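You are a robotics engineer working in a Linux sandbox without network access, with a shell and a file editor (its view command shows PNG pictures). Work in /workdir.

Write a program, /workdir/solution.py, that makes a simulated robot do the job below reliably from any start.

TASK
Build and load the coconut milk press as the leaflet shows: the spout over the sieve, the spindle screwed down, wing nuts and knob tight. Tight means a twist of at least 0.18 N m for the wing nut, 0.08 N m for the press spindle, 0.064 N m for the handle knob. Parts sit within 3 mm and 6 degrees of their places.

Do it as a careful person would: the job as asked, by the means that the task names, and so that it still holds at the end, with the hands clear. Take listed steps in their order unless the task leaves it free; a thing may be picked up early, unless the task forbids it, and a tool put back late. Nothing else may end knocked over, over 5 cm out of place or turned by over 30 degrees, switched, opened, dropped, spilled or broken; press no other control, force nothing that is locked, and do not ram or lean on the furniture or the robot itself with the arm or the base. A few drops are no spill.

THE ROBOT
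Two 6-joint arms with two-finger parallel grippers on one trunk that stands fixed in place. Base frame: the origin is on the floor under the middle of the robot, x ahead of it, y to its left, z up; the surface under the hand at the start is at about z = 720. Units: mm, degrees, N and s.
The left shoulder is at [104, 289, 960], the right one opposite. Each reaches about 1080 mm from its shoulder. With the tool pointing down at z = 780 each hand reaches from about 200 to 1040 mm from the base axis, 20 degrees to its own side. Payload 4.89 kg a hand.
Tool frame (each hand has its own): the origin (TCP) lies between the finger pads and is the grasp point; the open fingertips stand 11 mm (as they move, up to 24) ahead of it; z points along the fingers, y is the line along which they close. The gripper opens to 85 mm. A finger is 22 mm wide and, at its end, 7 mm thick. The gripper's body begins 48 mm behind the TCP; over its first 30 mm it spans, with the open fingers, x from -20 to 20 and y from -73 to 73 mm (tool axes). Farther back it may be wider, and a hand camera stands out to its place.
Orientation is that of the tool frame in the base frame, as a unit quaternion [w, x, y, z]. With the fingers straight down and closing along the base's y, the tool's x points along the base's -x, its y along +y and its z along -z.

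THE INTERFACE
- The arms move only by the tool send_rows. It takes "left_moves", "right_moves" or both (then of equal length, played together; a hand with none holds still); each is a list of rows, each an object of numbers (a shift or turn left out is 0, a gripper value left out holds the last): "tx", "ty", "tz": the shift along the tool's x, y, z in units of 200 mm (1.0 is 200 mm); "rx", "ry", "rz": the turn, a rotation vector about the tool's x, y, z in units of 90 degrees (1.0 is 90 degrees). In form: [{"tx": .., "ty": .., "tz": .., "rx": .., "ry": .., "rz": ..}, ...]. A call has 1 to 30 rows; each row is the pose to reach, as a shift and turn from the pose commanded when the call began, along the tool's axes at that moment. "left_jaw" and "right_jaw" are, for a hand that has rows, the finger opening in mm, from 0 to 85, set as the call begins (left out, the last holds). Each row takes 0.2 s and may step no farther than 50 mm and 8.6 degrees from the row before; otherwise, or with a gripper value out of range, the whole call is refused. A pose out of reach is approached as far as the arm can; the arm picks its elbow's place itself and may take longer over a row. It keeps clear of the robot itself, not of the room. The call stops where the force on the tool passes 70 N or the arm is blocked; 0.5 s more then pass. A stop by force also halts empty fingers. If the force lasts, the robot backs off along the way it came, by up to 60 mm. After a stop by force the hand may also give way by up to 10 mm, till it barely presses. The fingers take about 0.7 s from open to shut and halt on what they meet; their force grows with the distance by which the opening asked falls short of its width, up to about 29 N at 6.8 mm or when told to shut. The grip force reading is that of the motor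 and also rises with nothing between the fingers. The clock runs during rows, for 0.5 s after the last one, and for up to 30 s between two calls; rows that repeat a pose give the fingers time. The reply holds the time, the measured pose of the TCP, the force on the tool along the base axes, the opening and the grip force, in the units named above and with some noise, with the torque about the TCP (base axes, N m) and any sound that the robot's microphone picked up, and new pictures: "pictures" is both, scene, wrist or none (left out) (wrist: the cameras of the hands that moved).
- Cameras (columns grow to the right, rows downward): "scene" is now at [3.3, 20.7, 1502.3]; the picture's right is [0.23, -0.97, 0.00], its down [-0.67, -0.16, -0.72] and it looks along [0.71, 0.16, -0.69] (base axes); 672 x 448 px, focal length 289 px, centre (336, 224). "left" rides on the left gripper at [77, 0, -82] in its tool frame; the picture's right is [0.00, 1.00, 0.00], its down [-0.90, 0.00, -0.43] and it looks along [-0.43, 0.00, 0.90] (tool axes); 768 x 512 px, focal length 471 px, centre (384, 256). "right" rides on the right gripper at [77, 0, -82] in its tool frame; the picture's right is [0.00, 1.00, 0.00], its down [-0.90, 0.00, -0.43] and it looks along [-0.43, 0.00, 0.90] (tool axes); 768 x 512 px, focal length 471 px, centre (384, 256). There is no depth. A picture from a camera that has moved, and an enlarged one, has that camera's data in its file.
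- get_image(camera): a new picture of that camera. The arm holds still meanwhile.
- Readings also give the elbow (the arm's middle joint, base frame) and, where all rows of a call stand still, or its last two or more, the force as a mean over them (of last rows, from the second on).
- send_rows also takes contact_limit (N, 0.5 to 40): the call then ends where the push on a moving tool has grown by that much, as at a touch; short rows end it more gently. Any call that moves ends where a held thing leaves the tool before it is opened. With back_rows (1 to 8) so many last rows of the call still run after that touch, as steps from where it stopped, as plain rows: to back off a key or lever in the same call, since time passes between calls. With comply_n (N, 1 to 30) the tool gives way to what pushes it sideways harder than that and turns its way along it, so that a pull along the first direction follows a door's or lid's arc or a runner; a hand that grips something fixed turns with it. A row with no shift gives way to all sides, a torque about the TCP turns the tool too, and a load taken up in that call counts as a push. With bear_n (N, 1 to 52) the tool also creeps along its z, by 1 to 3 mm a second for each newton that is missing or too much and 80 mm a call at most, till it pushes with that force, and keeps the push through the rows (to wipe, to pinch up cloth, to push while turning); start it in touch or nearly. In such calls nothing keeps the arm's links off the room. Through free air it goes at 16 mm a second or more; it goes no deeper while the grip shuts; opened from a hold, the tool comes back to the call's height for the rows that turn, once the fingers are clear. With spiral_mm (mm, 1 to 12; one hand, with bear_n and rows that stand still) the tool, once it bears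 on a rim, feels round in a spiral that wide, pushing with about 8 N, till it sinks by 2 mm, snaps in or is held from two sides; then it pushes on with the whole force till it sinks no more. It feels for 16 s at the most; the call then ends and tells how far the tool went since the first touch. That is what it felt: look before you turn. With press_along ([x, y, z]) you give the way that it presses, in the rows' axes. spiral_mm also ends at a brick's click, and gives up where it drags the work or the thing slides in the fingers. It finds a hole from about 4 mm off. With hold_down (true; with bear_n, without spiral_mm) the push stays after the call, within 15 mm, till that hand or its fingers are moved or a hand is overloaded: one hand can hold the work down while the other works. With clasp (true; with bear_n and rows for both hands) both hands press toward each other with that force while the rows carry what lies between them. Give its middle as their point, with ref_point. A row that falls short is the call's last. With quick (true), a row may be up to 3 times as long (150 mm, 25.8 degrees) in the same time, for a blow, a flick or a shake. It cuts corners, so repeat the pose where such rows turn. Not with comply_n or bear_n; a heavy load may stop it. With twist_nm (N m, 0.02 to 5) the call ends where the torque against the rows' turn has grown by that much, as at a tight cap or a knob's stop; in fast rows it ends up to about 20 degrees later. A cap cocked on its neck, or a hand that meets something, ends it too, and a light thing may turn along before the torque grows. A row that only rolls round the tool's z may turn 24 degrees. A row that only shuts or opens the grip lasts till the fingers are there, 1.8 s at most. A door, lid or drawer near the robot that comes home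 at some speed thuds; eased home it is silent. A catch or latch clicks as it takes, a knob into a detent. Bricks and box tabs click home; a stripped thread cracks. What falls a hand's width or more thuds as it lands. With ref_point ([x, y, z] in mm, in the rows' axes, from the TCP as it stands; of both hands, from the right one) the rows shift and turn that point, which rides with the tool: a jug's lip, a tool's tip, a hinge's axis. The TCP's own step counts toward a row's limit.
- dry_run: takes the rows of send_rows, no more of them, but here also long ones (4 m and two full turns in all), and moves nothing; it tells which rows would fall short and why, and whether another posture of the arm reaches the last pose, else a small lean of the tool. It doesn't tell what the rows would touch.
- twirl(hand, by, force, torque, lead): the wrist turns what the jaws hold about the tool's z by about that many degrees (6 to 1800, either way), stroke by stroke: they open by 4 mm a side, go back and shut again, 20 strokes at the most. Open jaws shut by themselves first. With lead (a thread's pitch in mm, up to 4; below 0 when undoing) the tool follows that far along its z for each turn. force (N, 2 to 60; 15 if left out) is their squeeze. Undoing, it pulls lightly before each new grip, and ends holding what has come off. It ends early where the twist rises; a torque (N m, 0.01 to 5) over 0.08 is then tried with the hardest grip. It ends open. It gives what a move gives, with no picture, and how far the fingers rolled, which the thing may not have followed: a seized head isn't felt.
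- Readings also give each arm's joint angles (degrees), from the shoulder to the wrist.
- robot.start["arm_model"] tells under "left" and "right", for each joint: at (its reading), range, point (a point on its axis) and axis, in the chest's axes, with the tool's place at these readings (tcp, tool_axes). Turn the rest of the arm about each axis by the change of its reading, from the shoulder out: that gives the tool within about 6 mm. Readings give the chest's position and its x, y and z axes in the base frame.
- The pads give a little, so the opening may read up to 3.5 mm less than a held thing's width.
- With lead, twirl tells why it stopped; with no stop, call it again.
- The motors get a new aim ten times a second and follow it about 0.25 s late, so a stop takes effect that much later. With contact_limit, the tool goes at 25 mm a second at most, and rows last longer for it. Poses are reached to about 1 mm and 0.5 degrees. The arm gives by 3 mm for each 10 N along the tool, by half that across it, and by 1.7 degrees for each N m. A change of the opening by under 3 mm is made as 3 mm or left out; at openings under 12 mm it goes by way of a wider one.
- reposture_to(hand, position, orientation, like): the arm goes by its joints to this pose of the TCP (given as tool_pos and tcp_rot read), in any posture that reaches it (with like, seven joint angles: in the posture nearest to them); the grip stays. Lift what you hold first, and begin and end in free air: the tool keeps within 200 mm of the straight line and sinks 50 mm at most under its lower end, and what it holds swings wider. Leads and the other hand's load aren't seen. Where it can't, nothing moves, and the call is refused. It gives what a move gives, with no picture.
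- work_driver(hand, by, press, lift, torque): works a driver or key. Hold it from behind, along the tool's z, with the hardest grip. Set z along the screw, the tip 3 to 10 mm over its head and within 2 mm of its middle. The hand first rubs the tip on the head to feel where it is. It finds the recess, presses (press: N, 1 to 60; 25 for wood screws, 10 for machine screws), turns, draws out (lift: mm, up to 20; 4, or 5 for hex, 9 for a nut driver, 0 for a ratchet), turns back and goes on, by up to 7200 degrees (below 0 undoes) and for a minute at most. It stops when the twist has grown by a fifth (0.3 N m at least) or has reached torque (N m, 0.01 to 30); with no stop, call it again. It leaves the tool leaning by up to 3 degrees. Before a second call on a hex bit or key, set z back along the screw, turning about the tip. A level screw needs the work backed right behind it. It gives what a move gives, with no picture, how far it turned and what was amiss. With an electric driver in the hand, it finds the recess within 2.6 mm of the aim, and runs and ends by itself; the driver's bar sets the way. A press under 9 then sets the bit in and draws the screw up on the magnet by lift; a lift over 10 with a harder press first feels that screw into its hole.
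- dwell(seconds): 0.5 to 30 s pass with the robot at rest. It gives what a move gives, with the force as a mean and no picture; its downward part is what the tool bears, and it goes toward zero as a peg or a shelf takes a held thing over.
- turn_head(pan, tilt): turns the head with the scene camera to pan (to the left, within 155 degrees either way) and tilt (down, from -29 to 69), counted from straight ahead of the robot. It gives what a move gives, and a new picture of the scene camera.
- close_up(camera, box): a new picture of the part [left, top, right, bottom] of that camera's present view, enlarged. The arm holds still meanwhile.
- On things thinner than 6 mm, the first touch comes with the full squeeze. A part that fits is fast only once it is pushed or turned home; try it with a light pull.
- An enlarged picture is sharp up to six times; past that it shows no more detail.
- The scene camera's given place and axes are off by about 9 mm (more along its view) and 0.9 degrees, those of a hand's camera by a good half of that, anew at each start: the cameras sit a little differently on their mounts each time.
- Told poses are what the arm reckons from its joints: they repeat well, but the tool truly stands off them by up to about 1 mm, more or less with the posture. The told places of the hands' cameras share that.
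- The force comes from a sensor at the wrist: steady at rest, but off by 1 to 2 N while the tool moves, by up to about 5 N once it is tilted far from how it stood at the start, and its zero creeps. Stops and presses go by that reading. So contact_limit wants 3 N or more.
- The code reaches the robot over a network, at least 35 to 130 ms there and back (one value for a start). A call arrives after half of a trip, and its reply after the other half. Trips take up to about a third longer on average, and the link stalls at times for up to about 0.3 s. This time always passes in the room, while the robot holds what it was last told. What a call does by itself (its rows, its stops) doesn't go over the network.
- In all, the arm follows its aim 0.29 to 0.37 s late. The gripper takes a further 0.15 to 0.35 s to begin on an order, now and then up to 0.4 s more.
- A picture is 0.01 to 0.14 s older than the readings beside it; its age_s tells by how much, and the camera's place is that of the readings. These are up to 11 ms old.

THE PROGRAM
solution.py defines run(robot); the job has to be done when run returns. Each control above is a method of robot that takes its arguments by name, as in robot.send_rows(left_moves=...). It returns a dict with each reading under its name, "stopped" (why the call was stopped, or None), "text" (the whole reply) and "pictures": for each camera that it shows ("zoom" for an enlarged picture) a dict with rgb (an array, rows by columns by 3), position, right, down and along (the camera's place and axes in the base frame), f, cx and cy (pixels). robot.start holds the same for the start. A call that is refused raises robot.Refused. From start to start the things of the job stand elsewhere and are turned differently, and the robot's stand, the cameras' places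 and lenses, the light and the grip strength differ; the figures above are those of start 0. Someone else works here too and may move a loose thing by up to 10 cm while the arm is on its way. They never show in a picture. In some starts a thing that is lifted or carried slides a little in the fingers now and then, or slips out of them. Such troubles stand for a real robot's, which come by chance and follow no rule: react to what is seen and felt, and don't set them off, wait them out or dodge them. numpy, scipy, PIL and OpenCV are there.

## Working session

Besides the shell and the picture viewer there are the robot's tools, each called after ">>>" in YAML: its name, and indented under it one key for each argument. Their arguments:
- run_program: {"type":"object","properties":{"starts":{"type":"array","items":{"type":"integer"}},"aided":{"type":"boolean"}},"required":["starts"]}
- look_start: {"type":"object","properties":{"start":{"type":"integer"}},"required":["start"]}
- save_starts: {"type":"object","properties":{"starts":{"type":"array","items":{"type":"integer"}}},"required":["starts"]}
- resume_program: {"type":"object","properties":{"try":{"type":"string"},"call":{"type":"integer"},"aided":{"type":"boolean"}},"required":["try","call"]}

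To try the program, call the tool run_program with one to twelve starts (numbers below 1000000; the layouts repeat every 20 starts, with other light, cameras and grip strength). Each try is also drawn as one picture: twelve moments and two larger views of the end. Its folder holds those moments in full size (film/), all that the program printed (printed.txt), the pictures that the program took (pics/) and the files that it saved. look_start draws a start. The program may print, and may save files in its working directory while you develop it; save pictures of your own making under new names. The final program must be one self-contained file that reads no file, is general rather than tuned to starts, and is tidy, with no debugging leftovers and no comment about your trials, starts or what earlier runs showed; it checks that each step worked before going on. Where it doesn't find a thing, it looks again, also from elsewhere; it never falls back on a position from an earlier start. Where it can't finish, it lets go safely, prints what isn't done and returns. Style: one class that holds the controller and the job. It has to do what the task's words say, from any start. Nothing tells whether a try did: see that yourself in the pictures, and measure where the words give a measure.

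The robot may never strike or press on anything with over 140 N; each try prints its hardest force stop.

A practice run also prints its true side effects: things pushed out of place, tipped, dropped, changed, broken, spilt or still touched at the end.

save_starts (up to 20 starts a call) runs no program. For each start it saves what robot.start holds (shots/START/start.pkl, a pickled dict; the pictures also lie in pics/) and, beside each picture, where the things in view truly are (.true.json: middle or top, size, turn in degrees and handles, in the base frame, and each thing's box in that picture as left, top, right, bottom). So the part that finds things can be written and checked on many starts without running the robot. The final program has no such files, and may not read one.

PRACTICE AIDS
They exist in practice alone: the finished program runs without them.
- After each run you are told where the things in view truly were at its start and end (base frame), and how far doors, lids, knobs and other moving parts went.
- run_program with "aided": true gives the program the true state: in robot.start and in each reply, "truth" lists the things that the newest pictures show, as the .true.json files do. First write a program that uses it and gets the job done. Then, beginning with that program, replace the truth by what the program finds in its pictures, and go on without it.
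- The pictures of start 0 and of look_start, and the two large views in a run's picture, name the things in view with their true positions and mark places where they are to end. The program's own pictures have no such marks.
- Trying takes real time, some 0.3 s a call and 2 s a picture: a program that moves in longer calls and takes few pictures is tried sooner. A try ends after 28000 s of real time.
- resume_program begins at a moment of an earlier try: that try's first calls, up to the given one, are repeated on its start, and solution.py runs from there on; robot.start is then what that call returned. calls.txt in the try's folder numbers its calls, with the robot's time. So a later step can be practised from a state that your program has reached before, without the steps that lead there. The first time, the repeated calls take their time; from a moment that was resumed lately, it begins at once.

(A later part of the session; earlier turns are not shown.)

```bash
cd /workdir; sed -n 1,400p solution.py
```

```text
"""Builds and loads the coconut milk press.

Every part is found by fitting a model of its edges to pictures of the hand cameras, measured again in
the fingers, set down under a force limit and checked in a further picture. Threads are turned until
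the wrist feels the twist asked for. Units: mm, degrees, N; poses are 4 x 4 matrices in the base frame,
and a point of a picture is the complex number column + row * 1j.
"""
import itertools
from types import SimpleNamespace as Record

import cv2
import numpy as np
from numpy.linalg import inv, norm
from scipy.optimize import least_squares
from scipy.spatial import cKDTree
from scipy.spatial.transform import Rotation

TABLE = 720.0
TRAY_FLOOR = 4.0
UP = np.array([0.0, 0.0, 1.0])
BOTH = (-1, 1)
SIDES = {'left': 1, 'right': -1}


# ---------------------------------------------------------------------------------------------- poses

def unit(vector):
    return vector / norm(vector)


def wrap(angle, period=360.0):
    return (angle + period / 2) % period - period / 2


def sine(angle):
    return np.sin(np.radians(angle))


def frame(position=(0, 0, 0), turn=(0, 0, 0)):
    """The pose with this position and rotation vector."""
    pose = np.eye(4)
    pose[:3, :3] = Rotation.from_rotvec(turn, degrees=True).as_matrix()
    pose[:3, 3] = position
    return pose


def level(x=0.0, y=0.0, z=0.0, yaw=0.0):
    return frame((x, y, z), (0, 0, yaw))


def raised(pose, height):
    return level(z=height) @ pose


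def turn_of(pose):
    return Rotation.from_matrix(pose[:3, :3]).as_rotvec(degrees=True)


def yaw_of(pose):
    return np.degrees(np.arctan2(-pose[0, 1], pose[1, 1]))


def tilt_of(pose):
    return np.degrees(np.arccos(np.clip(pose[2, 2], -1, 1)))


def on_table(pose):
    return level(*pose[:2, 3], TABLE, yaw_of(pose))


def apart(one, other):
    """The level distance between two poses."""
    return norm(one[:2, 3] - other[:2, 3])


def carry(pose, points):
    return points @ pose[:3, :3].T + pose[:3, 3]


def lattice(*axes):
    return np.array(np.meshgrid(*axes, indexing='ij'), float).reshape(len(axes), -1).T


def ticks(half_range, step):
    return np.arange(-(half_range // step), half_range // step + 1) * step


# --------------------------------------------------------------------------------------------- shapes
# Edges are rows of point, tangent, the side from which they show, and how far beside the point they
# show on a round rod. Solids are upright prisms with a rounded rectangle as their outline: rows of x, y,
# yaw, two half lengths, radius, wall, bottom and top.

def ring(radius, z, x=0.0, y=0.0, shows='top'):
    """A level circle that shows from the top, or only on its near or far side."""
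    count = int(np.clip(4 * radius, 20, 90))
    angles = (np.arange(count) + 0.5) * 2 * np.pi / count
    outward = np.c_[np.cos(angles), np.sin(angles), np.zeros(count)]
    facing = {'top': 0 * outward + UP, 'near': outward, 'far': -outward}[shows]
    return np.c_[outward * radius + (x, y, z), np.cross(UP, outward), facing, np.zeros(count)]


def line(start, end, facing=UP, beside=0.0, gap=1.3):
    start, end = np.array(start, float), np.array(end, float)
    count = int(np.clip(norm(end - start) / gap, 5, 35))
    shares = (np.arange(count)[:, None] + 0.5) / count
    return np.c_[start + shares * (end - start), np.tile(np.r_[unit(end - start), facing, beside], (count, 1))]


def rod(start, end, radius):
    return np.vstack([line(start, end, beside=side * radius) for side in BOTH])


def band(low, bottom, high, top):
    """A round body with the radius low at its bottom and high at its top, as it shows lying on its side."""
    sides = np.vstack([line((0, 0, bottom), (0, 0, top), (-1, 0, 0), side, gap=0.7) for side in BOTH])
    sides[:, 9] *= np.interp(sides[:, 2], (bottom, top), (low, high))
    return np.vstack([sides, ring(low, bottom, shows='near'), ring(high, top, shows='near')])


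def rectangle(a, b, z, corner=0.0):
    return np.vstack([line((corner - a, s * b, z), (a - corner, s * b, z)) for s in BOTH]
                     + [line((s * a, corner - b, z), (s * a, b - corner, z)) for s in BOTH])


def hexagon(across_flats, z, shows='top'):
    flat = line((across_flats / 2, -0.29 * across_flats, z), (across_flats / 2, 0.29 * across_flats, z),
                UP if shows == 'top' else (1, 0, 0))
    return np.vstack([edges_at(flat, level(yaw=yaw)) for yaw in range(0, 360, 60)])


def edges_at(edges, pose):
    turn = pose[:3, :3].T
    return np.c_[carry(pose, edges[:, :3]), edges[:, 3:6] @ turn, edges[:, 6:9] @ turn, edges[:, 9]]


def outline(edges, eye):
    """The edges with those of rods set where the eye sees them."""
    side, radius = np.cross(edges[:, 3:6], eye - edges[:, :3]), edges[:, 9:]
    points = edges[:, :3] + radius * side / np.sqrt(((side ** 2).sum(1, keepdims=True) - radius ** 2).clip(1))
    return np.c_[points, edges[:, 3:9], 0 * radius]


def solid(radius, top, a=0.0, b=0.0, x=0.0, y=0.0, wall=1e4, bottom=0.0):
    return np.array([[x, y, 0.0, a, b, radius, wall, bottom, top]])


def solids_at(solids, pose):
    moved = solids.copy()
    moved[:, :2] = carry(pose, solids[:, :3] * (1, 1, 0))[:, :2]
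    moved[:, 2] += yaw_of(pose)
    moved[:, 7:] += pose[2, 3]
    return moved


def outside(points, solids):
    """How far each point lies outside the outline of each solid, seen from above."""
    x, y, yaw, a, b, radius = solids.T[:6]
    local = (points[..., :1] - x + 1j * (points[..., 1:2] - y)) * np.exp(-1j * np.radians(yaw))
    dx, dy = abs(local.real) - a, abs(local.imag) - b
    return np.hypot(dx.clip(0), dy.clip(0)) + np.maximum(dx, dy).clip(None, 0) - radius


def clearance(points, solids):
    """How far each point lies from the wall of each solid, outside or inside, seen from above."""
    distance = outside(points, solids)
    return np.maximum(distance, -solids[:, 6] - distance)


def needed_rise(points, solids, beside, above):
    """How far the points have to rise to pass beside or above all solids by these margins."""
    points = points[points[:, 2] < solids[:, 8].max() + above]
    return np.max(solids[:, 8] + above - points[:, 2:], where=clearance(points, solids) < beside, initial=0.0)


def in_sight(edges, solids, eye):
    """The edges that no solid hides from the eye."""
    shown = np.ones(len(edges), bool)
    points = edges[:, :3]
    for one in solids:
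        wall, bottom, top = one[6:]
        heights = np.linspace(np.maximum(points[:, 2], bottom), top, 12)
        rays = points + (eye - points) * ((heights - points[:, 2]) / (eye[2] - points[:, 2]))[..., None]
        distance = outside(rays, one[None])[..., 0]
        shown &= (points[:, 2] > top - 3) | (distance.min(0) > -1) | (distance.max(0) < 1 - wall)
    return edges[shown]


def tip_reach(opening):
    """How far the fingertips stand ahead of the TCP."""
    return np.interp(opening, (0, 12, 25, 40, 56, 70, 85), (24.2, 24.5, 23.9, 22.7, 20.0, 16.6, 11.0))


def block(*bounds):
    return lattice(*(np.linspace(low, high, int((high - low) / 8) + 2) for low, high in bounds))


def finger_points(opening, side):
    tip, pad = tip_reach(opening), opening / 2
    return np.vstack([block((-11, 11), (pad, pad + 7), (tip - 9, tip)),
                      block((-11, 11), (pad, pad + 14), (tip - 39, tip - 9)),
                      block((-20, 20), (pad + 8, 63 + opening / 8.5), (-90, -15))]) * (1, side, 1)


def hand_points(opening):
    """Points all over the gripper and its camera, in the tool's frame."""
    return np.vstack([finger_points(opening, side) for side in BOTH]
                     + [block((-20, 20), (-45, 45), (-56, -48)), block((-54, 98), (-16, 16), (-98, -83)),
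                        block((-38, 38), (-38, 38), (-110, -102)), block((-38, 38), (-38, 38), (-165, -160)),
                        lattice(ticks(56, 14), ticks(56, 14), (-205, -245, -290))])


def grip(width, tips, squeeze=0.0, yaws=range(0, 360, 15), spots=((0, 0),), x=0.0):
    """A way to hold a part: the height of the fingertips over its foot, the headings that the hand may
    have, and where it may stand, across and along its closing line, from the point x of the part."""
    opening = min(width + 10, 85)
    return Record(width=width, tips=tips, squeeze=squeeze, open=opening, spots=spots,
                  stances=[level(x, yaw=yaw) @ level(*spot) for spot in spots for yaw in yaws],
                  points=np.vstack([hand_points(opening)] + [finger_points(width, side) for side in BOTH]))


def abreast(*distances):
    """Spots for a grip at these distances to both sides."""
    return [(side * distance, 0) for distance in distances for side in BOTH]


def holding(way, lean):
    """The tool's pose over a stance of a grip, leaning about its closing line. Except on a wall, the pads
    bear near their lower corners, so that they keep a good length of the part."""
    corner = 0.0 if way.spots[0][1] else np.clip(lean / 4, -7, 7)
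    height = way.tips + (11 - abs(corner)) * abs(sine(lean)) + 4 * sine(90 - lean)
    return frame((0, 0, height), (0, 180 - lean, 0)) @ level(-corner, 0, 4 - tip_reach(way.width))


def shape(rings, solids, tint, probe, lines=(), period=0, **more):
    """A kind of thing. Its rings are round about its axis; its tint shows on the probe, a circle given as
    radius and height; it looks the same after a turn by period, which is 0 for a round thing."""
    edges, solids = np.vstack([*rings, *lines]), np.vstack(solids)
    hull = np.vstack([edges[:, :3], edges[:, :3] * (1, 1, 0)])
    return Record(**{**dict(rings=np.vstack(rings), edges=edges, solids=solids, hull=hull, tint=tint,
                            probe=ring(*probe)[:, :3], period=period, height=solids[:, 8].max(),
                            core=solids[0, 4] + solids[0, 5],
                            support=0.45, roughness=0.3, mark=None, count=1, entry=0.0, fall=0.0, play=0.0,
                            spare=[], push=None, thread=None, upright=None, rest=np.eye(4),
                            sway=(0, 0, min(period, 180) / 2)), **more})


def altered(part, **changes):
    return Record(**{**vars(part), **changes})


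def fallen(part, tilt, sides=(), way=None, spare=(), **more):
    """A part that leans, or lies and shows these sides, as a shape of its own. Its grip closes along the
    axis of the tilt, rest is the part's pose in its frame, and in_hand is the part as it shows in that grip."""
    way = way or part.grip
    edges = np.vstack([part.edges if part.period == 180 else part.rings, *sides])
    body = edges[:, :3] if sides else part.hull
    rest = frame(turn=(0, tilt, 0)) @ level(z=-way.tips - 6)
    waist = -carry(rest, body)[:, 2].min()
    rest = raised(rest, waist)
    way = grip(way.width, max(waist - 6, 2), way.squeeze, (0, 180), way.spots[:1])
    x, _, height = max(carry(rest, body), key=lambda point: point[2])
    return altered(
        part, rings=edges_at(edges, rest), edges=edges_at(edges, rest), hull=carry(rest, body), height=height,
        probe=carry(rest, sides[0][:, :3] * UP if sides else part.probe), period=360, mark=None, fall=10,
        upright=part, rest=rest, sway=(0, 12, 10), grip=way, spare=[way, *spare],
        push=grip(0, height, x=x) if sides else None,
        in_hand=altered(part, edges=np.vstack([part.edges, edges]), upright=part), **more)


def kind(things, part):
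    return [thing for thing in things if thing.part is part]


def thread(pitch, snug, twist, step, opening):
    """A thread of six turns. The running down ends at the twist snug; the tightening goes on by so many
    degrees a step, up to twist (N m). With this opening the fingers swing back clear of the part."""
    return Record(pitch=pitch, turns=6, snug=snug, twist=twist, step=step, open=opening)


# Tints: bounds of log(red / green), log(blue / green) and brightness.
TEAL = ((-2.0, -0.13), (-0.22, 0.25), (20, 256))
WHITE = ((-0.25, 0.15), (-0.25, 0.2), (70, 256))
STEEL = ((-0.4, 0.15), (-0.25, 0.3), (35, 256))
ORANGE = ((0.1, 1.2), (-2.0, -0.08), (60, 256))
BLUE = ((-1.8, -0.1), (0.1, 1.2), (40, 256))
BROWN = ((0.03, 0.8), (-1.0, 0.08), (15, 256))
RED = ((0.12, 2.5), (-0.4, 0.3), (20, 256))
BRASS = ((-0.1, 0.7), (-2.5, 0.03), (25, 256))
BLACK = ((-0.35, 0.25), (-0.25, 0.35), (0, 80))

POSTS = (-88.0, 88.0)
STAND = shape(
    rings=[ring(58.2, 61.6), ring(54.7, 61.6)],
    lines=[ring(27.8, 16.8, y=-96), ring(24.2, 16.8, y=-96), rectangle(115, 60, 55.7)]
    + [line((-112, -139.3, 12.6), (112, -139.3, 12.6))]
    + [line((s * 115, -137, 12.6), (s * 115, -66, 12.6)) for s in BOTH]
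    + [ring(radius, z, x=x) for x in POSTS for radius, z in ((7.1, 164.9), (3.0, 194.9))],
    solids=[solid(0, 58, 115, 60), solid(0, 14, 115, 40, y=-100), solid(58, 62, wall=3),
            solid(27.5, 17, y=-96, wall=3)]
    + [solid(radius, top, x=x) for x in POSTS for radius, top in ((7, 165), (4, 195))],
    tint=BROWN, probe=(40, 58), period=360, support=0.5)
TRAY = Record(edges=rectangle(137.3, 149.8, 9.5, corner=25),
              solids=np.vstack([solid(12, TRAY_FLOOR - 1, 125.5, 138), solid(12, 12, 125.5, 138, wall=5)]))
HOLDER = solid(16, 22)
LEAFLET = solid(0, 270, 100, 220, x=145)

# side: the tray that a part comes on; entry: how far it slides into its place; fall: how far over its place
# it may be let go, where the fingers can't follow it in; play: how far it may be set off the middle of what
# takes it; spare: grips to shift it with where the proper one is blocked; push: where shut fingers press
# to drag it.
BEAKER = shape(
    rings=[ring(27.6, 36), ring(24.15, 36), ring(22.2, 0, shows='near')], solids=[solid(27.6, 36, wall=3.4)],
    tint=WHITE, probe=(25.9, 36), side='left', entry=3, play=1,
    grip=grip(54, 18, squeeze=49), spare=[grip(6, 22, spots=((0, 25.5),))])
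SIEVE = shape(
    rings=[ring(29.1, 21), ring(19.35, 21), ring(29.1, 14.2, shows='near')], solids=[solid(29, 21, wall=9.7)],
    tint=ORANGE, probe=(24, 21), side='left', entry=14, fall=4,
    grip=grip(57.6, 12.5, squeeze=52), spare=[grip(12.5, 14, spots=((0, 22.8),))], push=grip(0, 2))
SPOUT = rod((0, -56, 12), (0, -85, 11.2), 5)
PAN = shape(
    rings=[ring(52.1, 26.1), ring(48.8, 26.1)], mark=SPOUT,
    lines=[SPOUT, SPOUT] + [edges_at(rectangle(3.7, 3, 14), level(yaw=yaw) @ level(45)) for yaw in range(45, 360, 90)],
    solids=[solid(52.1, 26, wall=3.3), solid(5, 17, b=15, y=-68, bottom=6)],
    tint=STEEL, probe=(50.5, 26), period=360, sway=(0, 0, 20), support=0.4, side='left', entry=4, play=1,
    grip=grip(4, 9, yaws=[s * yaw for s in BOTH for yaw in (22, 68, 90, 112, 158)], spots=((0, 50.5), (0, -50.5))))
DISH = shape(
    rings=[ring(40.6, 18.8), ring(38.4, 18.8), ring(40.3, 0, shows='near')], solids=[solid(40.6, 19, wall=2.2)],
    tint=BLUE, probe=(39.5, 19), side='left', entry=22, fall=18,
    grip=grip(80.8, 12.5, squeeze=74), spare=[grip(3.8, 9, spots=((0, 38.8),))], push=grip(0, 5))
CYLINDER = shape(
    rings=[ring(36.2, 66), ring(33, 66), ring(36.2, 0, shows='near')], solids=[solid(36.2, 66, wall=3.2)],
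    tint=STEEL, probe=(34.6, 66), side='left', entry=17, play=1,
    grip=grip(72, 44, squeeze=65), spare=[grip(5, 50, spots=((0, 33.7),))])
BUNDLE = shape(
    rings=[ring(27.65, 25.1, shows='far'), ring(27.8, 4.8, shows='near'), ring(6.3, 36.5)],
    solids=[solid(28, 36)], tint=WHITE, probe=(14, 33), support=0.3, roughness=0.9,
    side='left', entry=66, fall=62, play=2.5, grip=grip(55.6, 16, squeeze=52), push=grip(0, 36))
PLUNGER = shape(
    rings=[ring(32.2, 7.4), ring(10.7, 39.3), ring(31.8, 0, shows='near')], solids=[solid(32, 8), solid(11, 40)],
    tint=BROWN, probe=(24, 7.5), side='right', entry=30, fall=10,
    grip=grip(22, 28, squeeze=15), push=grip(0, 40))
BEAM = shape(
    rings=[ring(6.55, 15.4)], lines=[rectangle(104.9, 14.9, 15.3)] + [ring(4.7, 15.3, x=x) for x in POSTS],
    solids=[solid(0, 16, 105, 15)], tint=RED, probe=(11, 16), period=180, side='right', entry=30,
    grip=grip(30, 2.5, yaws=(0, 180), spots=abreast(0, 50)), spare=[grip(30, 10, yaws=(0, 180))],
    push=grip(0, 16))
NUT = shape(
    rings=[ring(8.55, 9.65), ring(4.3, 9.65)],
    lines=[line((s * x0, t * 1.9, z0), (s * x1, t * 1.9, z1)) for s in BOTH for t in BOTH
           for x0, z0, x1, z1 in ((6.5, 11, 10.5, 19), (11.5, 19.6, 17, 19.6))],
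    solids=[solid(8.5, 10), solid(2, 21, a=17, bottom=4)], tint=STEEL, probe=(6.4, 10), period=180, count=2,
    side='right', entry=6.5, thread=thread(1.25, snug=0.1, twist=0.3, step=2.5, opening=48),
    grip=grip(16.7, 2, yaws=(0, 180)),
    spare=[grip(4, 11.5, yaws=(0, 180), spots=abreast(13, 21)), grip(37, 10, yaws=(90, 270))])
SPINDLE = shape(
    rings=[ring(13.6, 58.8), ring(13.6, 45, shows='near'), ring(2, 80.8)],
    lines=[hexagon(13, 68.2), hexagon(10.5, 69.8), hexagon(13, 58.8, shows='near')],
    solids=[solid(13.6, 59, bottom=45), solid(7.4, 70), solid(3, 81)], tint=BRASS, probe=(10.8, 59), period=60,
    side='right', entry=27.5, thread=thread(1.75, snug=0.08, twist=0.2, step=1.8, opening=37),
    grip=grip(26.8, 46))
HANDLE = shape(
    rings=[ring(14, 10.8)],
    lines=[hexagon(13.6, 10.8)] + [line((s * 57.8, -3, 9), (s * 57.8, 3, 9)) for s in BOTH]
    + [line((s * 17, t * 5.9, 7.8), (s * 54, t * 5.9, 7.8), gap=2.6) for s in BOTH for t in BOTH],
    solids=[solid(14, 11), solid(6, 10, a=52)], tint=RED, probe=(11, 11), period=180, side='right', entry=22,
    grip=grip(28.2, 2, yaws=(0, 180)),
    spare=[grip(11.4, 4.5, yaws=(0, 180), spots=abreast(30, 46))], push=grip(0, 11))
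KNOB = shape(
    rings=[ring(12.6, 13.75), ring(12.9, 1.1, shows='near')], solids=[solid(13, 18)], tint=BLACK, probe=(9, 16),
    support=0.35, side='right', entry=5, thread=thread(1.0, snug=0.08, twist=0.16, step=1.5, opening=36),
    grip=grip(25.4, 2), spare=[grip(25.4, 9)], push=grip(0, 18))

FALLEN = [fallen(part, tilt) for part in (BEAKER, SIEVE, PAN, CYLINDER, BUNDLE, PLUNGER, BEAM, HANDLE)
          for tilt in (12, 26)]
FALLEN += [fallen(DISH, 15, way=DISH.spare[0]),
           fallen(BEAKER, 82, [band(22.2, 0, 27.6, 36)]),
           fallen(CYLINDER, 88, [band(36.2, 0, 36.2, 66)]),
           fallen(SPINDLE, 80, [band(5.8, 0, 5.8, 45), band(13.6, 45, 13.6, 58.8), band(7, 58.8, 7, 68),
                                band(2.8, 70, 2.8, 80)], support=0.35,
                  spare=[grip(26.8, 10, yaws=(0, 180), spots=abreast(0, 8)),
                         grip(11.6, 4, yaws=(0, 180), spots=abreast(0, 10), x=-32)])]

# The leaflet's steps: the part, its place in the stand's frame, and the step that it is centred on.
STEPS = [Record(name=name, part=part, place=level(*place), base=base) for name, part, place, base in (
    ('catch beaker', BEAKER, (0, -96, 14), None),
    ('milk sieve', SIEVE, (0, -96, 36), 'catch beaker'),
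    ('drip pan', PAN, (0, 0, 58), None),
    ('strainer dish', DISH, (0, 0, 62), 'drip pan'),
    ('press cylinder', CYLINDER, (0, 0, 67), 'strainer dish'),
    ('coconut bundle', BUNDLE, (0, 0, 67), 'press cylinder'),
    ('plunger', PLUNGER, (0, 0, 103), 'press cylinder'),
    ('cross beam', BEAM, (0, 0, 165), None),
    ('first wing nut', NUT, (POSTS[0], 0, 181), None),
    ('second wing nut', NUT, (POSTS[1], 0, 181), None),
    ('press spindle', SPINDLE, (0, 0, 143.3), 'cross beam'),
    ('turning handle', HANDLE, (0, 0, 202.8), 'press spindle'),
    ('handle knob', KNOB, (0, 0, 214), 'press spindle'))]


# --------------------------------------------------------------------------------------------- vision
```

```bash
cd /workdir; sed -n 400,900p solution.py
```

```text
# --------------------------------------------------------------------------------------------- vision

def camera_of(shot, mount=np.eye(4)):
    """The camera of a picture; mount is the correction of its told pose."""
    told = np.eye(4)
    told[:3] = np.c_[shot['right'], shot['down'], shot['along'], shot['position']]
    told = frame(told[:3, 3], turn_of(told))
    return Record(told=told, pose=told @ mount, f=shot['f'], centre=shot['cx'] + 1j * shot['cy'],
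                  free=np.ones(shot['rgb'].shape[:2], np.uint8))


def develop(shot, mount=np.eye(4)):
    """A picture with its camera and the places and directions of the edges in it."""
    picture = camera_of(shot, mount)
    picture.rgb = cv2.GaussianBlur(shot['rgb'].astype(np.float32), (0, 0), 1.0)
    tensor = ((cv2.Sobel(picture.rgb, -1, 1, 0) + 1j * cv2.Sobel(picture.rgb, -1, 0, 1)) ** 2).sum(2)
    strength, normal = np.sqrt(abs(tensor)).astype(np.float32), np.exp(0.5j * np.angle(tensor))
    rows, columns = np.indices(strength.shape)
    pixel = columns + 1j * rows
    ahead, behind = (cv2.remap(strength, at.real.astype(np.float32), at.imag.astype(np.float32), cv2.INTER_LINEAR)
                     for at in (pixel + normal, pixel - normal))
    grain = max(np.median(strength), 1.0)
    crest = (strength > ahead) & (strength > behind) & (strength > 2.5 * grain)
    strength, ahead, behind, picture.normals = strength[crest], ahead[crest], behind[crest], normal[crest]
    summit = (ahead - behind) / (2 * (2 * strength - ahead - behind))
    picture.spots = pixel[crest] + (0.5 + 0.5j) + picture.normals * summit
    picture.weights = strength ** 2 / (strength ** 2 + (4 * grain) ** 2)
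    picture.tree = cKDTree(np.c_[picture.spots.real, picture.spots.imag])
    picture.field = np.zeros((*crest.shape, 1), np.complex64)
    picture.field[crest, 0] = picture.weights * picture.normals ** 2
    return picture


def project(picture, points, pose=None):
    pose = picture.pose if pose is None else pose
    seen = (points - pose[:3, 3]) @ pose[:3, :3]
    return picture.centre + picture.f * (seen[..., 0] + 1j * seen[..., 1]) / np.maximum(seen[..., 2], 10.0)


def pixels_per_mm(picture, point):
    return picture.f / max((point - picture.pose[:3, 3]) @ picture.pose[:3, 2], 50.0)


def sample(image, pixels):
    """The values of an image at these points, and whether each point lies within it."""
    rows, columns = image.shape[:2]
    inside = (abs(pixels.real - columns / 2) < columns / 2 - 3) & (abs(pixels.imag - rows / 2) < rows / 2 - 3)
    pixels = np.where(inside, pixels, 0)
    return image[pixels.imag.astype(int), pixels.real.astype(int)], inside


def blank_out(picture, points):
    """Marks the part of a picture that a body with these points covers."""
    pixels = project(picture, points)
    cv2.fillConvexPoly(picture.free, cv2.convexHull(np.c_[pixels.real, pixels.imag].astype(np.int32)), 0)


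def has_tint(colours, tint):
    red, green, blue = np.moveaxis(np.log(colours + 5), -1, 0)
    values = red - green, blue - green, colours.max(-1)
    return np.all([(low < value) & (value < high) for value, (low, high) in zip(values, tint)], axis=0)


def shows_tint(picture, points, tint):
    colours, inside = sample(picture.rgb, project(picture, points))
    return inside.any() and has_tint(np.median(colours[inside], axis=0), tint)


def trace(picture, edges, shifts=np.zeros(3)):
    """Where the edges lie in a picture, their normals there, which of them show, and which face the camera."""
    points = edges[:, :3] + shifts[..., None, :]
    pixels = project(picture, points)
    normals = 1j * (project(picture, points + 0.1 * edges[:, 3:6]) - pixels)
    free, inside = sample(picture.free, pixels)
    facing = ((picture.pose[:3, 3] - points) * edges[:, 6:9]).sum(-1) > 0
    return pixels, normals / np.maximum(abs(normals), 1e-9), facing & inside & (free > 0), facing


def agreement(picture, edges, pose, turns, shifts, step):
    """How well the picture's edges agree with the model, to within step, for each turn and each shift."""
    blur = max(0.6 * step * pixels_per_mm(picture, pose[:3, 3]), 1.0)
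    field = cv2.GaussianBlur(picture.field.view(np.float32), (0, 0), blur).view(np.complex64)[..., 0] * 2.5 * blur
    edges, scores = edges[::1 + len(edges) // 120], []
    for turn in turns:
        turned = outline(edges_at(edges, pose @ frame(turn=turn)), picture.pose[:3, 3])
        for some in np.array_split(shifts @ pose[:3, :3].T, 1 + len(shifts) // 4000):
            pixels, normals, shown, facing = trace(picture, turned, some)
            along = (sample(field, pixels)[0] * normals.conj() ** 2).real.clip(-0.3, 1)
            scores.append(np.where(shown, along, 0.2 * facing).sum(-1) / (facing.sum(-1) + 1))
    return np.concatenate(scores).reshape(len(turns), -1)


def search(picture, edges, pose, shift, turn, step=None):
    """Yields likely poses within these shifts along, and turns about, the axes of the given one."""
    lever = np.radians(np.percentile(norm(edges[:, :2], axis=1), 90))
    ranges = np.r_[shift, np.multiply(turn, lever)]
    step = step or max(np.max(shift) / 8, 1.5)
    shifts, turns = (lattice(*(ticks(half, step) for half in three)) for three in (ranges[:3], ranges[3:]))
    scores = agreement(picture, edges, pose, turns / lever, shifts, step)
    while scores.max() > -1:
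        best_turn, best_shift = np.unravel_index(scores.argmax(), scores.shape)
        found, finer = pose @ frame(shifts[best_shift], turns[best_turn] / lever), np.minimum(ranges, step)
        if step * pixels_per_mm(picture, found[:3, 3]) > 4:
            found = next(search(picture, edges, found, finer[:3], finer[3:] / lever, step / 2))
        yield found
        scores[np.ix_(norm(turns - turns[best_turn], axis=1) < 4.5 * step,
                      norm(shifts - shifts[best_shift], axis=1) < 2.5 * step)] = -1


def home_in(picture, edges, pose, shift, turn):
    return next(search(picture, edges, pose, shift, turn))


def match(picture, edges, pose, reach):
    """Pairs each point of the model with a like edge of the picture within reach (in pixels)."""
    edges = outline(edges, (inv(pose) @ picture.pose)[:3, 3])
    pixels, normals, shown, facing = trace(picture, edges_at(edges, pose))
    distance, near = picture.tree.query(np.c_[pixels.real, pixels.imag], k=12)
    crosswise = normals.conj()[:, None]
    across = ((picture.spots[near] - pixels[:, None]) * crosswise).real
    alike = (abs((picture.normals[near] * crosswise).real) > 0.9) & (distance < reach + 1) & shown[:, None]
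    merit = alike * picture.weights[near] * (1 - (across / reach) ** 2).clip(0)
    paired = merit.any(1)
    best = near[np.arange(len(near)), merit.argmax(1)][paired]
    return Record(picture=picture, points=edges[paired, :3], normals=normals[paired], spots=picture.spots[best],
                  weights=picture.weights[best], support=merit.max(1).sum() / max(shown.sum(), facing.sum() / 2 + 1))


def misfit(pairs, pose, camera=None):
    pixels = project(pairs.picture, carry(pose, pairs.points), camera)
    return pairs.weights * ((pixels - pairs.spots) * pairs.normals.conj()).real


def solve(residuals, values):
    return least_squares(residuals, values, loss='soft_l1', f_scale=0.4, max_nfev=15).x


def fit(picture, edges, guess, spread, roughness=0.3):
    """The pose near the guess that fits best, and the share of the edges that the picture bears out.
    spread tells how far each of the three shifts and three turns may be off; 0 holds it."""
    spread, values = np.array(spread, float), np.zeros(6)
    fine = max(1.3, roughness * pixels_per_mm(picture, guess[:3, 3]))

    def moved(by):
        return guess @ frame(by[:3] * spread[:3], by[3:] * spread[3:])

    for reach in (fine + 3, fine + 1.5, fine + 0.5, fine):
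        pairs = match(picture, edges, moved(values), reach)
        values = solve(lambda by: np.r_[misfit(pairs, moved(by)), by], values)
    return moved(values), match(picture, edges, moved(values), fine).support


def best_of(fits):
    return max(fits, key=lambda one: one[1])


def measure(picture, part, expected, shift, turn, axes=None):
    """The pose of a part and its support. One that has not fallen is taken to be at the expected height and
    tilt unless a pose within the ranges fits clearly better; these hold along the given axes, else its own."""
    axes = expected if axes is None else axes
    inner, twist = inv(axes) @ expected, 3 if part.period else 0

    def fitted(guess, free):
        return fit(picture, part.edges, guess, (2, 2, 2 * free, free, free, twist), part.roughness)

    guesses = itertools.islice(search(picture, edges_at(part.edges, inner), axes, shift, turn), 4)
    pose, support = best_of(fitted(guess @ inner, 2.5 if part.upright else 1) for guess in guesses)
    if part.upright:
        return pose, support
    off = inv(expected) @ pose
    flat = expected @ level(off[0, 3], off[1, 3], 0, yaw_of(off))
    sight = inv(flat) @ picture.pose[:, 3]
    flat = flat @ level(*(-off[2, 3] * sight[:2] / (sight[2] - part.height)))
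    nearby = home_in(picture, part.edges, expected, (3, 3, 0), (0, 0, 2 * twist))
    plain, bonus = [fitted(guess, 0) for guess in (expected, nearby, flat)], (0.14, 0.12, 0.08)
    return max(zip(plain + [(pose, support)], bonus + (0,)), key=lambda one: one[0][1] + one[1])[0]


def detect(picture, part, middle, radius, floor_at, doubt=0.0):
    """The things of a kind that stand within radius of middle, the surest first. doubt tells how far their
    height, or the camera's place, may be off."""
    step = max(part.core / (7 if part.upright else 10), 2.5)
    turns = lattice([0], [0], range(0, 360, 10) if part.upright else [0])
    shifts = lattice(ticks(radius, step), ticks(radius, step), [0])
    shifts = shifts[sample(picture.free, project(picture, carry(middle, shifts) + part.probe[0, 2] * UP))[1]]
    if not len(shifts):
        return []
    scores = agreement(picture, part.rings[::1 + len(part.rings) // 45], middle, turns, shifts, step)
    turns, scores, found = turns[scores.argmax(0)], scores.max(0), []
    least, most = (0.2, 20) if part.upright else (0.25, part.count + 3)
    for _ in range(26 + most):
        best = scores.argmax()
        if scores[best] < least or len(found) >= most:
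            break
        scores[norm(shifts - shifts[best], axis=1) < 12] = 0
        pose = home_in(picture, part.rings, middle @ frame(shifts[best], turns[best]), (step, step, 0), (0, 0, 0))
        if shows_tint(picture, carry(pose, part.probe), part.tint):
            pose[2, 3] = floor_at(pose)
            if doubt:
                pose = home_in(picture, part.rings, pose, (doubt / 2, doubt / 2, doubt), (0, 0, 0))
            turn = part.sway if part.upright else (0, 0, part.period / 2)
            guesses = itertools.islice(search(picture, part.edges, pose, (3, 3, 0), turn), 5)
            lean, twist = doubt / 40, 3 if part.period else 0
            spread = (2, 2, 1, 1, 2, 3) if part.upright else (2, 2, doubt / 4, lean, lean, twist)
            fits = (fit(picture, part.edges, guess, spread) for guess in guesses)
            marked = (one for one in fits if part.mark is None or match(picture, part.mark, one[0], 1.5).support > 0.3)
            found += itertools.islice(marked, 1)
    return [Record(part=part, pose=pose, margin=support - part.support)
            for pose, support in sorted(found, key=lambda one: -one[1]) if support >= part.support]


def calibrate(pictures, edges, poses):
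    """From pictures of one thing and its pose in each: its true pose and the camera's mount."""
    first, values = on_table(poses[0]), np.zeros(9)
    leeway = np.array([10, 10, 10, 1.2, 1.2, 1.2])

    def unpack(by):
        return first @ level(by[0], by[1], 0, by[2]), frame(by[3:6], by[6:])

    def residuals(by):
        thing, mount = unpack(by)
        return np.concatenate([misfit(one, thing, one.picture.told @ mount) for one in pairs] + [by[3:] / leeway])

    for reach in (2, 2, 3, 2, 1.5, 1.3):
        pairs = [match(picture, edges, pose, reach) for picture, pose in zip(pictures, poses)]
        values = solve(residuals, solve(residuals, values))
        pose, mount = unpack(values)
        poses = [pose] * len(pictures)
        for picture in pictures:
            picture.pose = picture.told @ mount
    return pose, mount, min(one.support for one in pairs)


# ------------------------------------------------------------------------------------------ kinematics

ROLL_LIMIT = 166.0
GIVE = 0.3    # mm that the hand and its fingers give sideways for each newton
LEANS = (0, -6, 6, -12, 12, -18, 18, -24, 24, -30, 30, -36, 36, -42)


def describe_arm(name, start):
    """The measures of an arm and the state that is kept for it."""
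    model = start['arm_model'][name]
    points, axes = np.array(model['point']), np.array(model['axis'])
    span = sum(norm(np.cross(points[b] - points[a], axes[1])) for a, b in ((1, 3), (3, 4)))
    return Record(name=name, base=points[0] + start['chest position'], span=span,
                  side=(points[5] - points[0]) @ axes[1], link=abs((points[6] - points[5]) @ axes[5]),
                  hand=abs((model['tcp'] - points[5]) @ axes[6]), camera=camera_of(start['pictures'][name]),
                  home=frame((560, 560 * SIDES[name], 1080), (0, 180, 0)), mount=np.eye(4), doubt=20.0,
                  held=None, parked=False)


def wrist(arm, position, axis):
    """For a tool at this position and along this axis: the direction of the last link, and by how much
    the arm could still stretch."""
    centre = position - arm.hand * axis - arm.base
    bearing = np.arctan2(centre[1], centre[0]) - np.arcsin(arm.side / np.hypot(*centre[:2]))
    hinge = np.array([-np.sin(bearing), np.cos(bearing), 0])
    link = unit(np.cross(axis, hinge))
    return link, arm.span - norm(np.cross(centre - arm.link * link, hinge))


def posture(arm, pose):
    """The angle of the last joint at a tool pose, and by how much the arm could still stretch."""
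    link, slack = wrist(arm, pose[:3, 3], pose[:3, 2])
    return np.degrees(np.arctan2(link @ pose[:3, 1], -link @ pose[:3, 0])), slack


def tool_pose(arm, position, axis, roll):
    link, _ = wrist(arm, position, axis)
    pose = frame(position)
    pose[:3, :3] = np.c_[-link, np.cross(link, axis), axis]
    return pose @ level(yaw=roll)


def path(arm, start, goal, step):
    """Poses along the straight line to the goal, near enough for rows, with the last joint in its range."""
    rolls = posture(arm, start)[0], posture(arm, goal)[0]
    count = int(norm(goal[:3, 3] - start[:3, 3]) / step) + 1
    while True:
        shares = np.linspace(0, 1, count + 1)
        mixed = start + shares[:, None, None] * (goal - start)
        poses = [tool_pose(arm, pose[:3, 3], unit(pose[:3, 2]), roll)
                 for pose, roll in zip(mixed, np.interp(shares, (0, 1), rolls))]
        turn = max(norm(turn_of(inv(one) @ other)) for one, other in zip(poses, poses[1:]))
        if turn < 8.3:
            return poses[1:]
        count = max(count + 1, int(count * turn / 8.3))


def outward_of(arm, pose):
    return unit((pose[:3, 3] - arm.base) * (1, 1, 0))


def viewpoint(arm, target, distance, roll, aside=0.0):
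    """The least leaning tool pose from which the target shows above the fingers in the camera's picture."""
    seen_at = arm.eye[:3, 3] + distance * unit(arm.eye[:3, :3] @ (aside, -0.15, 1))
    for lean in range(0, 45, 3):
        axis = outward_of(arm, target) * sine(lean) - UP * sine(90 - lean)
        pose = tool_pose(arm, target[:3, 3] - distance * axis, axis, roll)
        pose[:3, 3] = target[:3, 3] - pose[:3, :3] @ seen_at
        if posture(arm, pose)[1] > 25:
            break
    return pose


def strain(arm, pose, way, solids, fall=0.0):
    """How awkward a tool pose is for a grip; endless where it is blocked or can't be reached from above."""
    roll, slack = posture(arm, pose)
    slack, lean = min(slack, posture(arm, raised(pose, max(975 - pose[2, 3], 45)))[1]), 180 - tilt_of(pose)
    if abs(roll) > ROLL_LIMIT or slack < 4 or lean > 58:
        return np.inf
    points = carry(pose, way.points)
    rise = needed_rise(points, solids, 2.5, 1.5)
    if rise > fall:
        return np.inf
    tight = sum(needed_rise(points, solids, margin, 1.5) > rise + 2 for margin in (6, 12))
    return abs(roll) / 20 + 4 * max(lean - 43, 0) + 6 * tight


def plan_carry(arm, part, way, pose, places, solids):
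    """The easiest way to take a part from its pose to one of the places: the tool's pose in the part's
    frame and the index of the place. None if there is no way."""
    known = {}

    def strain_at(tool, fall):
        key = (tool.round(2) + 0.0).tobytes()
        if key not in known:
            known[key] = strain(arm, tool, way, solids, fall)
        return known[key]

    least, best = np.inf, None
    for lean, stance in itertools.product(LEANS, way.stances):
        hold = stance @ holding(way, lean)
        cost = max(-lean, 1.7 * lean) + norm(stance[:2, 3]) / 5
        cost += strain_at(pose @ hold, 0.0) if cost < least else 0
        for index, place in enumerate(places):
            if cost >= least:
                break
            total = cost + strain_at(place @ hold, part.fall)
            if total < least:
                least, best = total, (hold, index)
    return best


def stance(plan, heading, height):
    """The tool's pose in a plan for turning."""
    return plan.axis @ level(z=height + 0.3, yaw=heading) @ plan.hold


def plan_turning(arms, part, place, solids):
    """The arm that turns a threaded part best, the frame whose z it turns about, the tool's pose in that
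    frame, and the first and last heading of a stroke. An arm that is short of reach slants that axis a
    little, or leans the tool and makes shorter strokes. None if there is no way."""
    way = part.grip
    for (slant, lean), arm in itertools.product(((0, 0), (3, 0), (0, 18), (6, 0), (0, 26), (9, 0), (0, 34)), arms):
        pivot = level(z=way.tips + 4)
        axis = (level(*place[:3, 3]) @ raised(pivot, 19 * sine(slant))
                @ frame(turn=slant * np.cross(outward_of(arm, place), UP)) @ inv(pivot))
        hold = holding(way, lean)
        yaws = posture(arm, axis @ holding(way, 0))[0] + np.arange(160, -161, -5)
        free = [strain(arm, axis @ level(yaw=yaw) @ hold, way, solids) < np.inf for yaw in yaws]
        runs = [[yaw for yaw, _ in run] for good, run in itertools.groupby(zip(yaws, free), lambda one: one[1]) if good]
        run = max(runs, key=len, default=[0])
        if run[0] - run[-1] >= (185 if part is NUT else 100):
            return Record(arm=arm, axis=axis, hold=hold, first=run[0], last=run[-1], upright=lean == 0)
    return None


# ------------------------------------------------------------------------------------------- the robot

class PressBuilder:
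    """Drives the arms and cameras, keeps track of the things on the table, and does the job.
    A setback that calls for a new attempt is raised as a RuntimeError."""

    def __init__(self, robot):
        self.robot, self.readings = robot, robot.start
        self.arms = {name: describe_arm(name, robot.start) for name in SIDES}
        for arm in self.arms.values():
            arm.aim = self.tool(arm)
            arm.eye = inv(arm.aim) @ arm.camera.told
        self.stand = None
        self.holder = None
        self.glances = itertools.cycle(((0, 45), (15, 38), (-15, 52)))
        self.false_trays = []
        self.trays = {}
        self.loose = []     # things that lie about, with poses in the base frame
        self.built = {}     # things on the stand by their step's name, with poses in the stand's frame
        self.refuted = []   # things that seemed to lie somewhere, but did not at a closer look
        self.astray = None  # a loose thing that has missed its seat on the stand

    # ---- readings and moves

    def reading(self, arm, name):
        return np.array(self.readings[f'{arm.name}_{name}'])

    def tool(self, arm):
        turn = Rotation.from_quat(np.roll(self.reading(arm, 'tcp_rot'), -1)).as_rotvec(degrees=True)
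        return frame(self.reading(arm, 'tool_pos'), turn)

    def send(self, arm, poses, jaw=None, **options):
        """Takes the tool through the poses, one a row, and tells whether it got to the last."""
        arm.parked = False
        for first in range(0, len(poses), 30):
            some, rows, before = poses[first:first + 30], [], np.zeros(3)
            for pose in some:
                change = inv(arm.aim) @ pose
                turn = turn_of(change)
                before = turn - 360 * unit(turn) if norm(turn - before) > 180 else turn
                values = np.r_[change[:3, 3] / 200, before / 90].round(7).tolist()
                rows.append(dict(zip(('tx', 'ty', 'tz', 'rx', 'ry', 'rz'), values)))
            jaws = {f'{arm.name}_jaw': float(jaw)} if jaw is not None and first == 0 else {}
            self.readings = self.robot.send_rows(**{f'{arm.name}_moves': rows}, **jaws, **options)
            stopped = self.readings['stopped']
            arm.aim = self.tool(arm) if stopped else some[-1]
            if arm.held:
                self.watch_grip(arm)
            if stopped:
                return False
        return True

    def watch_grip(self, arm):
        before, arm.held.width = arm.held.width, self.reading(arm, 'gripper_width')
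        if arm.held.width < arm.held.way.squeeze + 1.2:
            arm.held = None
            raise RuntimeError('it slipped out of the fingers')
        if abs(arm.held.width - before) > 3:
            raise RuntimeError('it has shifted in the fingers')

    def move(self, arm, *goals, step=45, jaw=None):
        """Goes through free air from goal to goal in straight lines."""
        poses = [self.tool(arm)]
        for goal in goals:
            poses += path(arm, poses[-1], goal, step) + [goal]
        arm.aim = poses[0]
        if not self.send(arm, poses[1:], jaw):
            raise RuntimeError(f'the {arm.name} arm was stopped: {self.readings["stopped"]}')

    def travel(self, arm, goal, jaw=None):
        """Goes to the goal, no higher than it takes to pass over everything."""
        if not self.other(arm).parked and goal is not arm.home:
            self.park(self.other(arm))
        start, solids, body = self.tool(arm), self.obstacles(), self.body(arm, jaw)
        rises = [(pose[2, 3], needed_rise(carry(pose, body), solids, 12, 12))
                 for pose in [start] + path(arm, start, goal, 15)]
        height = max((z + rise for z, rise in rises if rise), default=0.0)
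        corners = [raised(end, height - end[2, 3]) for end in (start, goal) if end[2, 3] < height]
        self.move(arm, *corners, goal, jaw=jaw)

    def other(self, arm):
        return next(one for one in self.arms.values() if one is not arm)

    def nearer_first(self, pose):
        return sorted(self.arms.values(), key=lambda arm: norm(pose[:2, 3] - arm.base[:2]))

    def park(self, arm):
        self.travel(arm, arm.home, 85)
        arm.parked = True

    def view(self, arm, target, distance, roll, aside=0.0, jaw=None):
        """Brings the hand's camera to look at the target, from no lower than the hand has room."""
        goal = viewpoint(arm, target, distance, roll, aside)
        self.travel(arm, raised(goal, needed_rise(carry(goal, self.body(arm, jaw)), self.obstacles(), 12, 12)), jaw)

    def body(self, arm, jaw):
        """Points all over the hand and what it holds, in the tool's frame."""
        points = hand_points(max(self.reading(arm, 'gripper_width'), jaw or 0))
        return np.vstack([points, carry(arm.held.pose, arm.held.part.hull)]) if arm.held else points

    def lower(self, arm, goal, gently):
        """Goes down to the goal, slowly over the last stretch, and takes up the play of the joints there.
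        Stops at a touch."""
        for _ in range(3):
            arm.aim = self.tool(arm)
            slow = min(gently, arm.aim[2, 3] - goal[2, 3])
            poses = path(arm, arm.aim, goal, 5)
            if slow > 1.5:
                poses = path(arm, arm.aim, raised(goal, slow), 5) + path(arm, raised(goal, slow), goal, 1.2)
            if not self.send(arm, poses + [goal], contact_limit=4) or apart(self.tool(arm), goal) < 0.6:
                return

    def ease_down(self, arm, goal, depth):
        """Lowers the tool slowly to the goal and up to depth beyond. After a touch it goes on from where
        it has given way to, as long as that gains ground. Gives the height that is left."""
        before = self.tool(arm)[2, 3] - goal[2, 3]
        self.lower(arm, raised(goal, -depth), np.inf)
        left = self.tool(arm)[2, 3] - goal[2, 3]
        while 1.5 < left < before - 0.5:
            self.lower(arm, raised(self.tool(arm), -left - depth), np.inf)
            left, before = self.tool(arm)[2, 3] - goal[2, 3], left
        return left

    def lift(self, arm, height):
        """Goes straight up; where something is caught, the hand stops and opens."""
        arm.aim = self.tool(arm)
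        if not self.send(arm, path(arm, arm.aim, raised(arm.aim, height), 5), contact_limit=9):
            if arm.held:
                self.let_go(arm)
            raise RuntimeError('the hand caught on something')

    def set_jaws(self, arm, opening):
```

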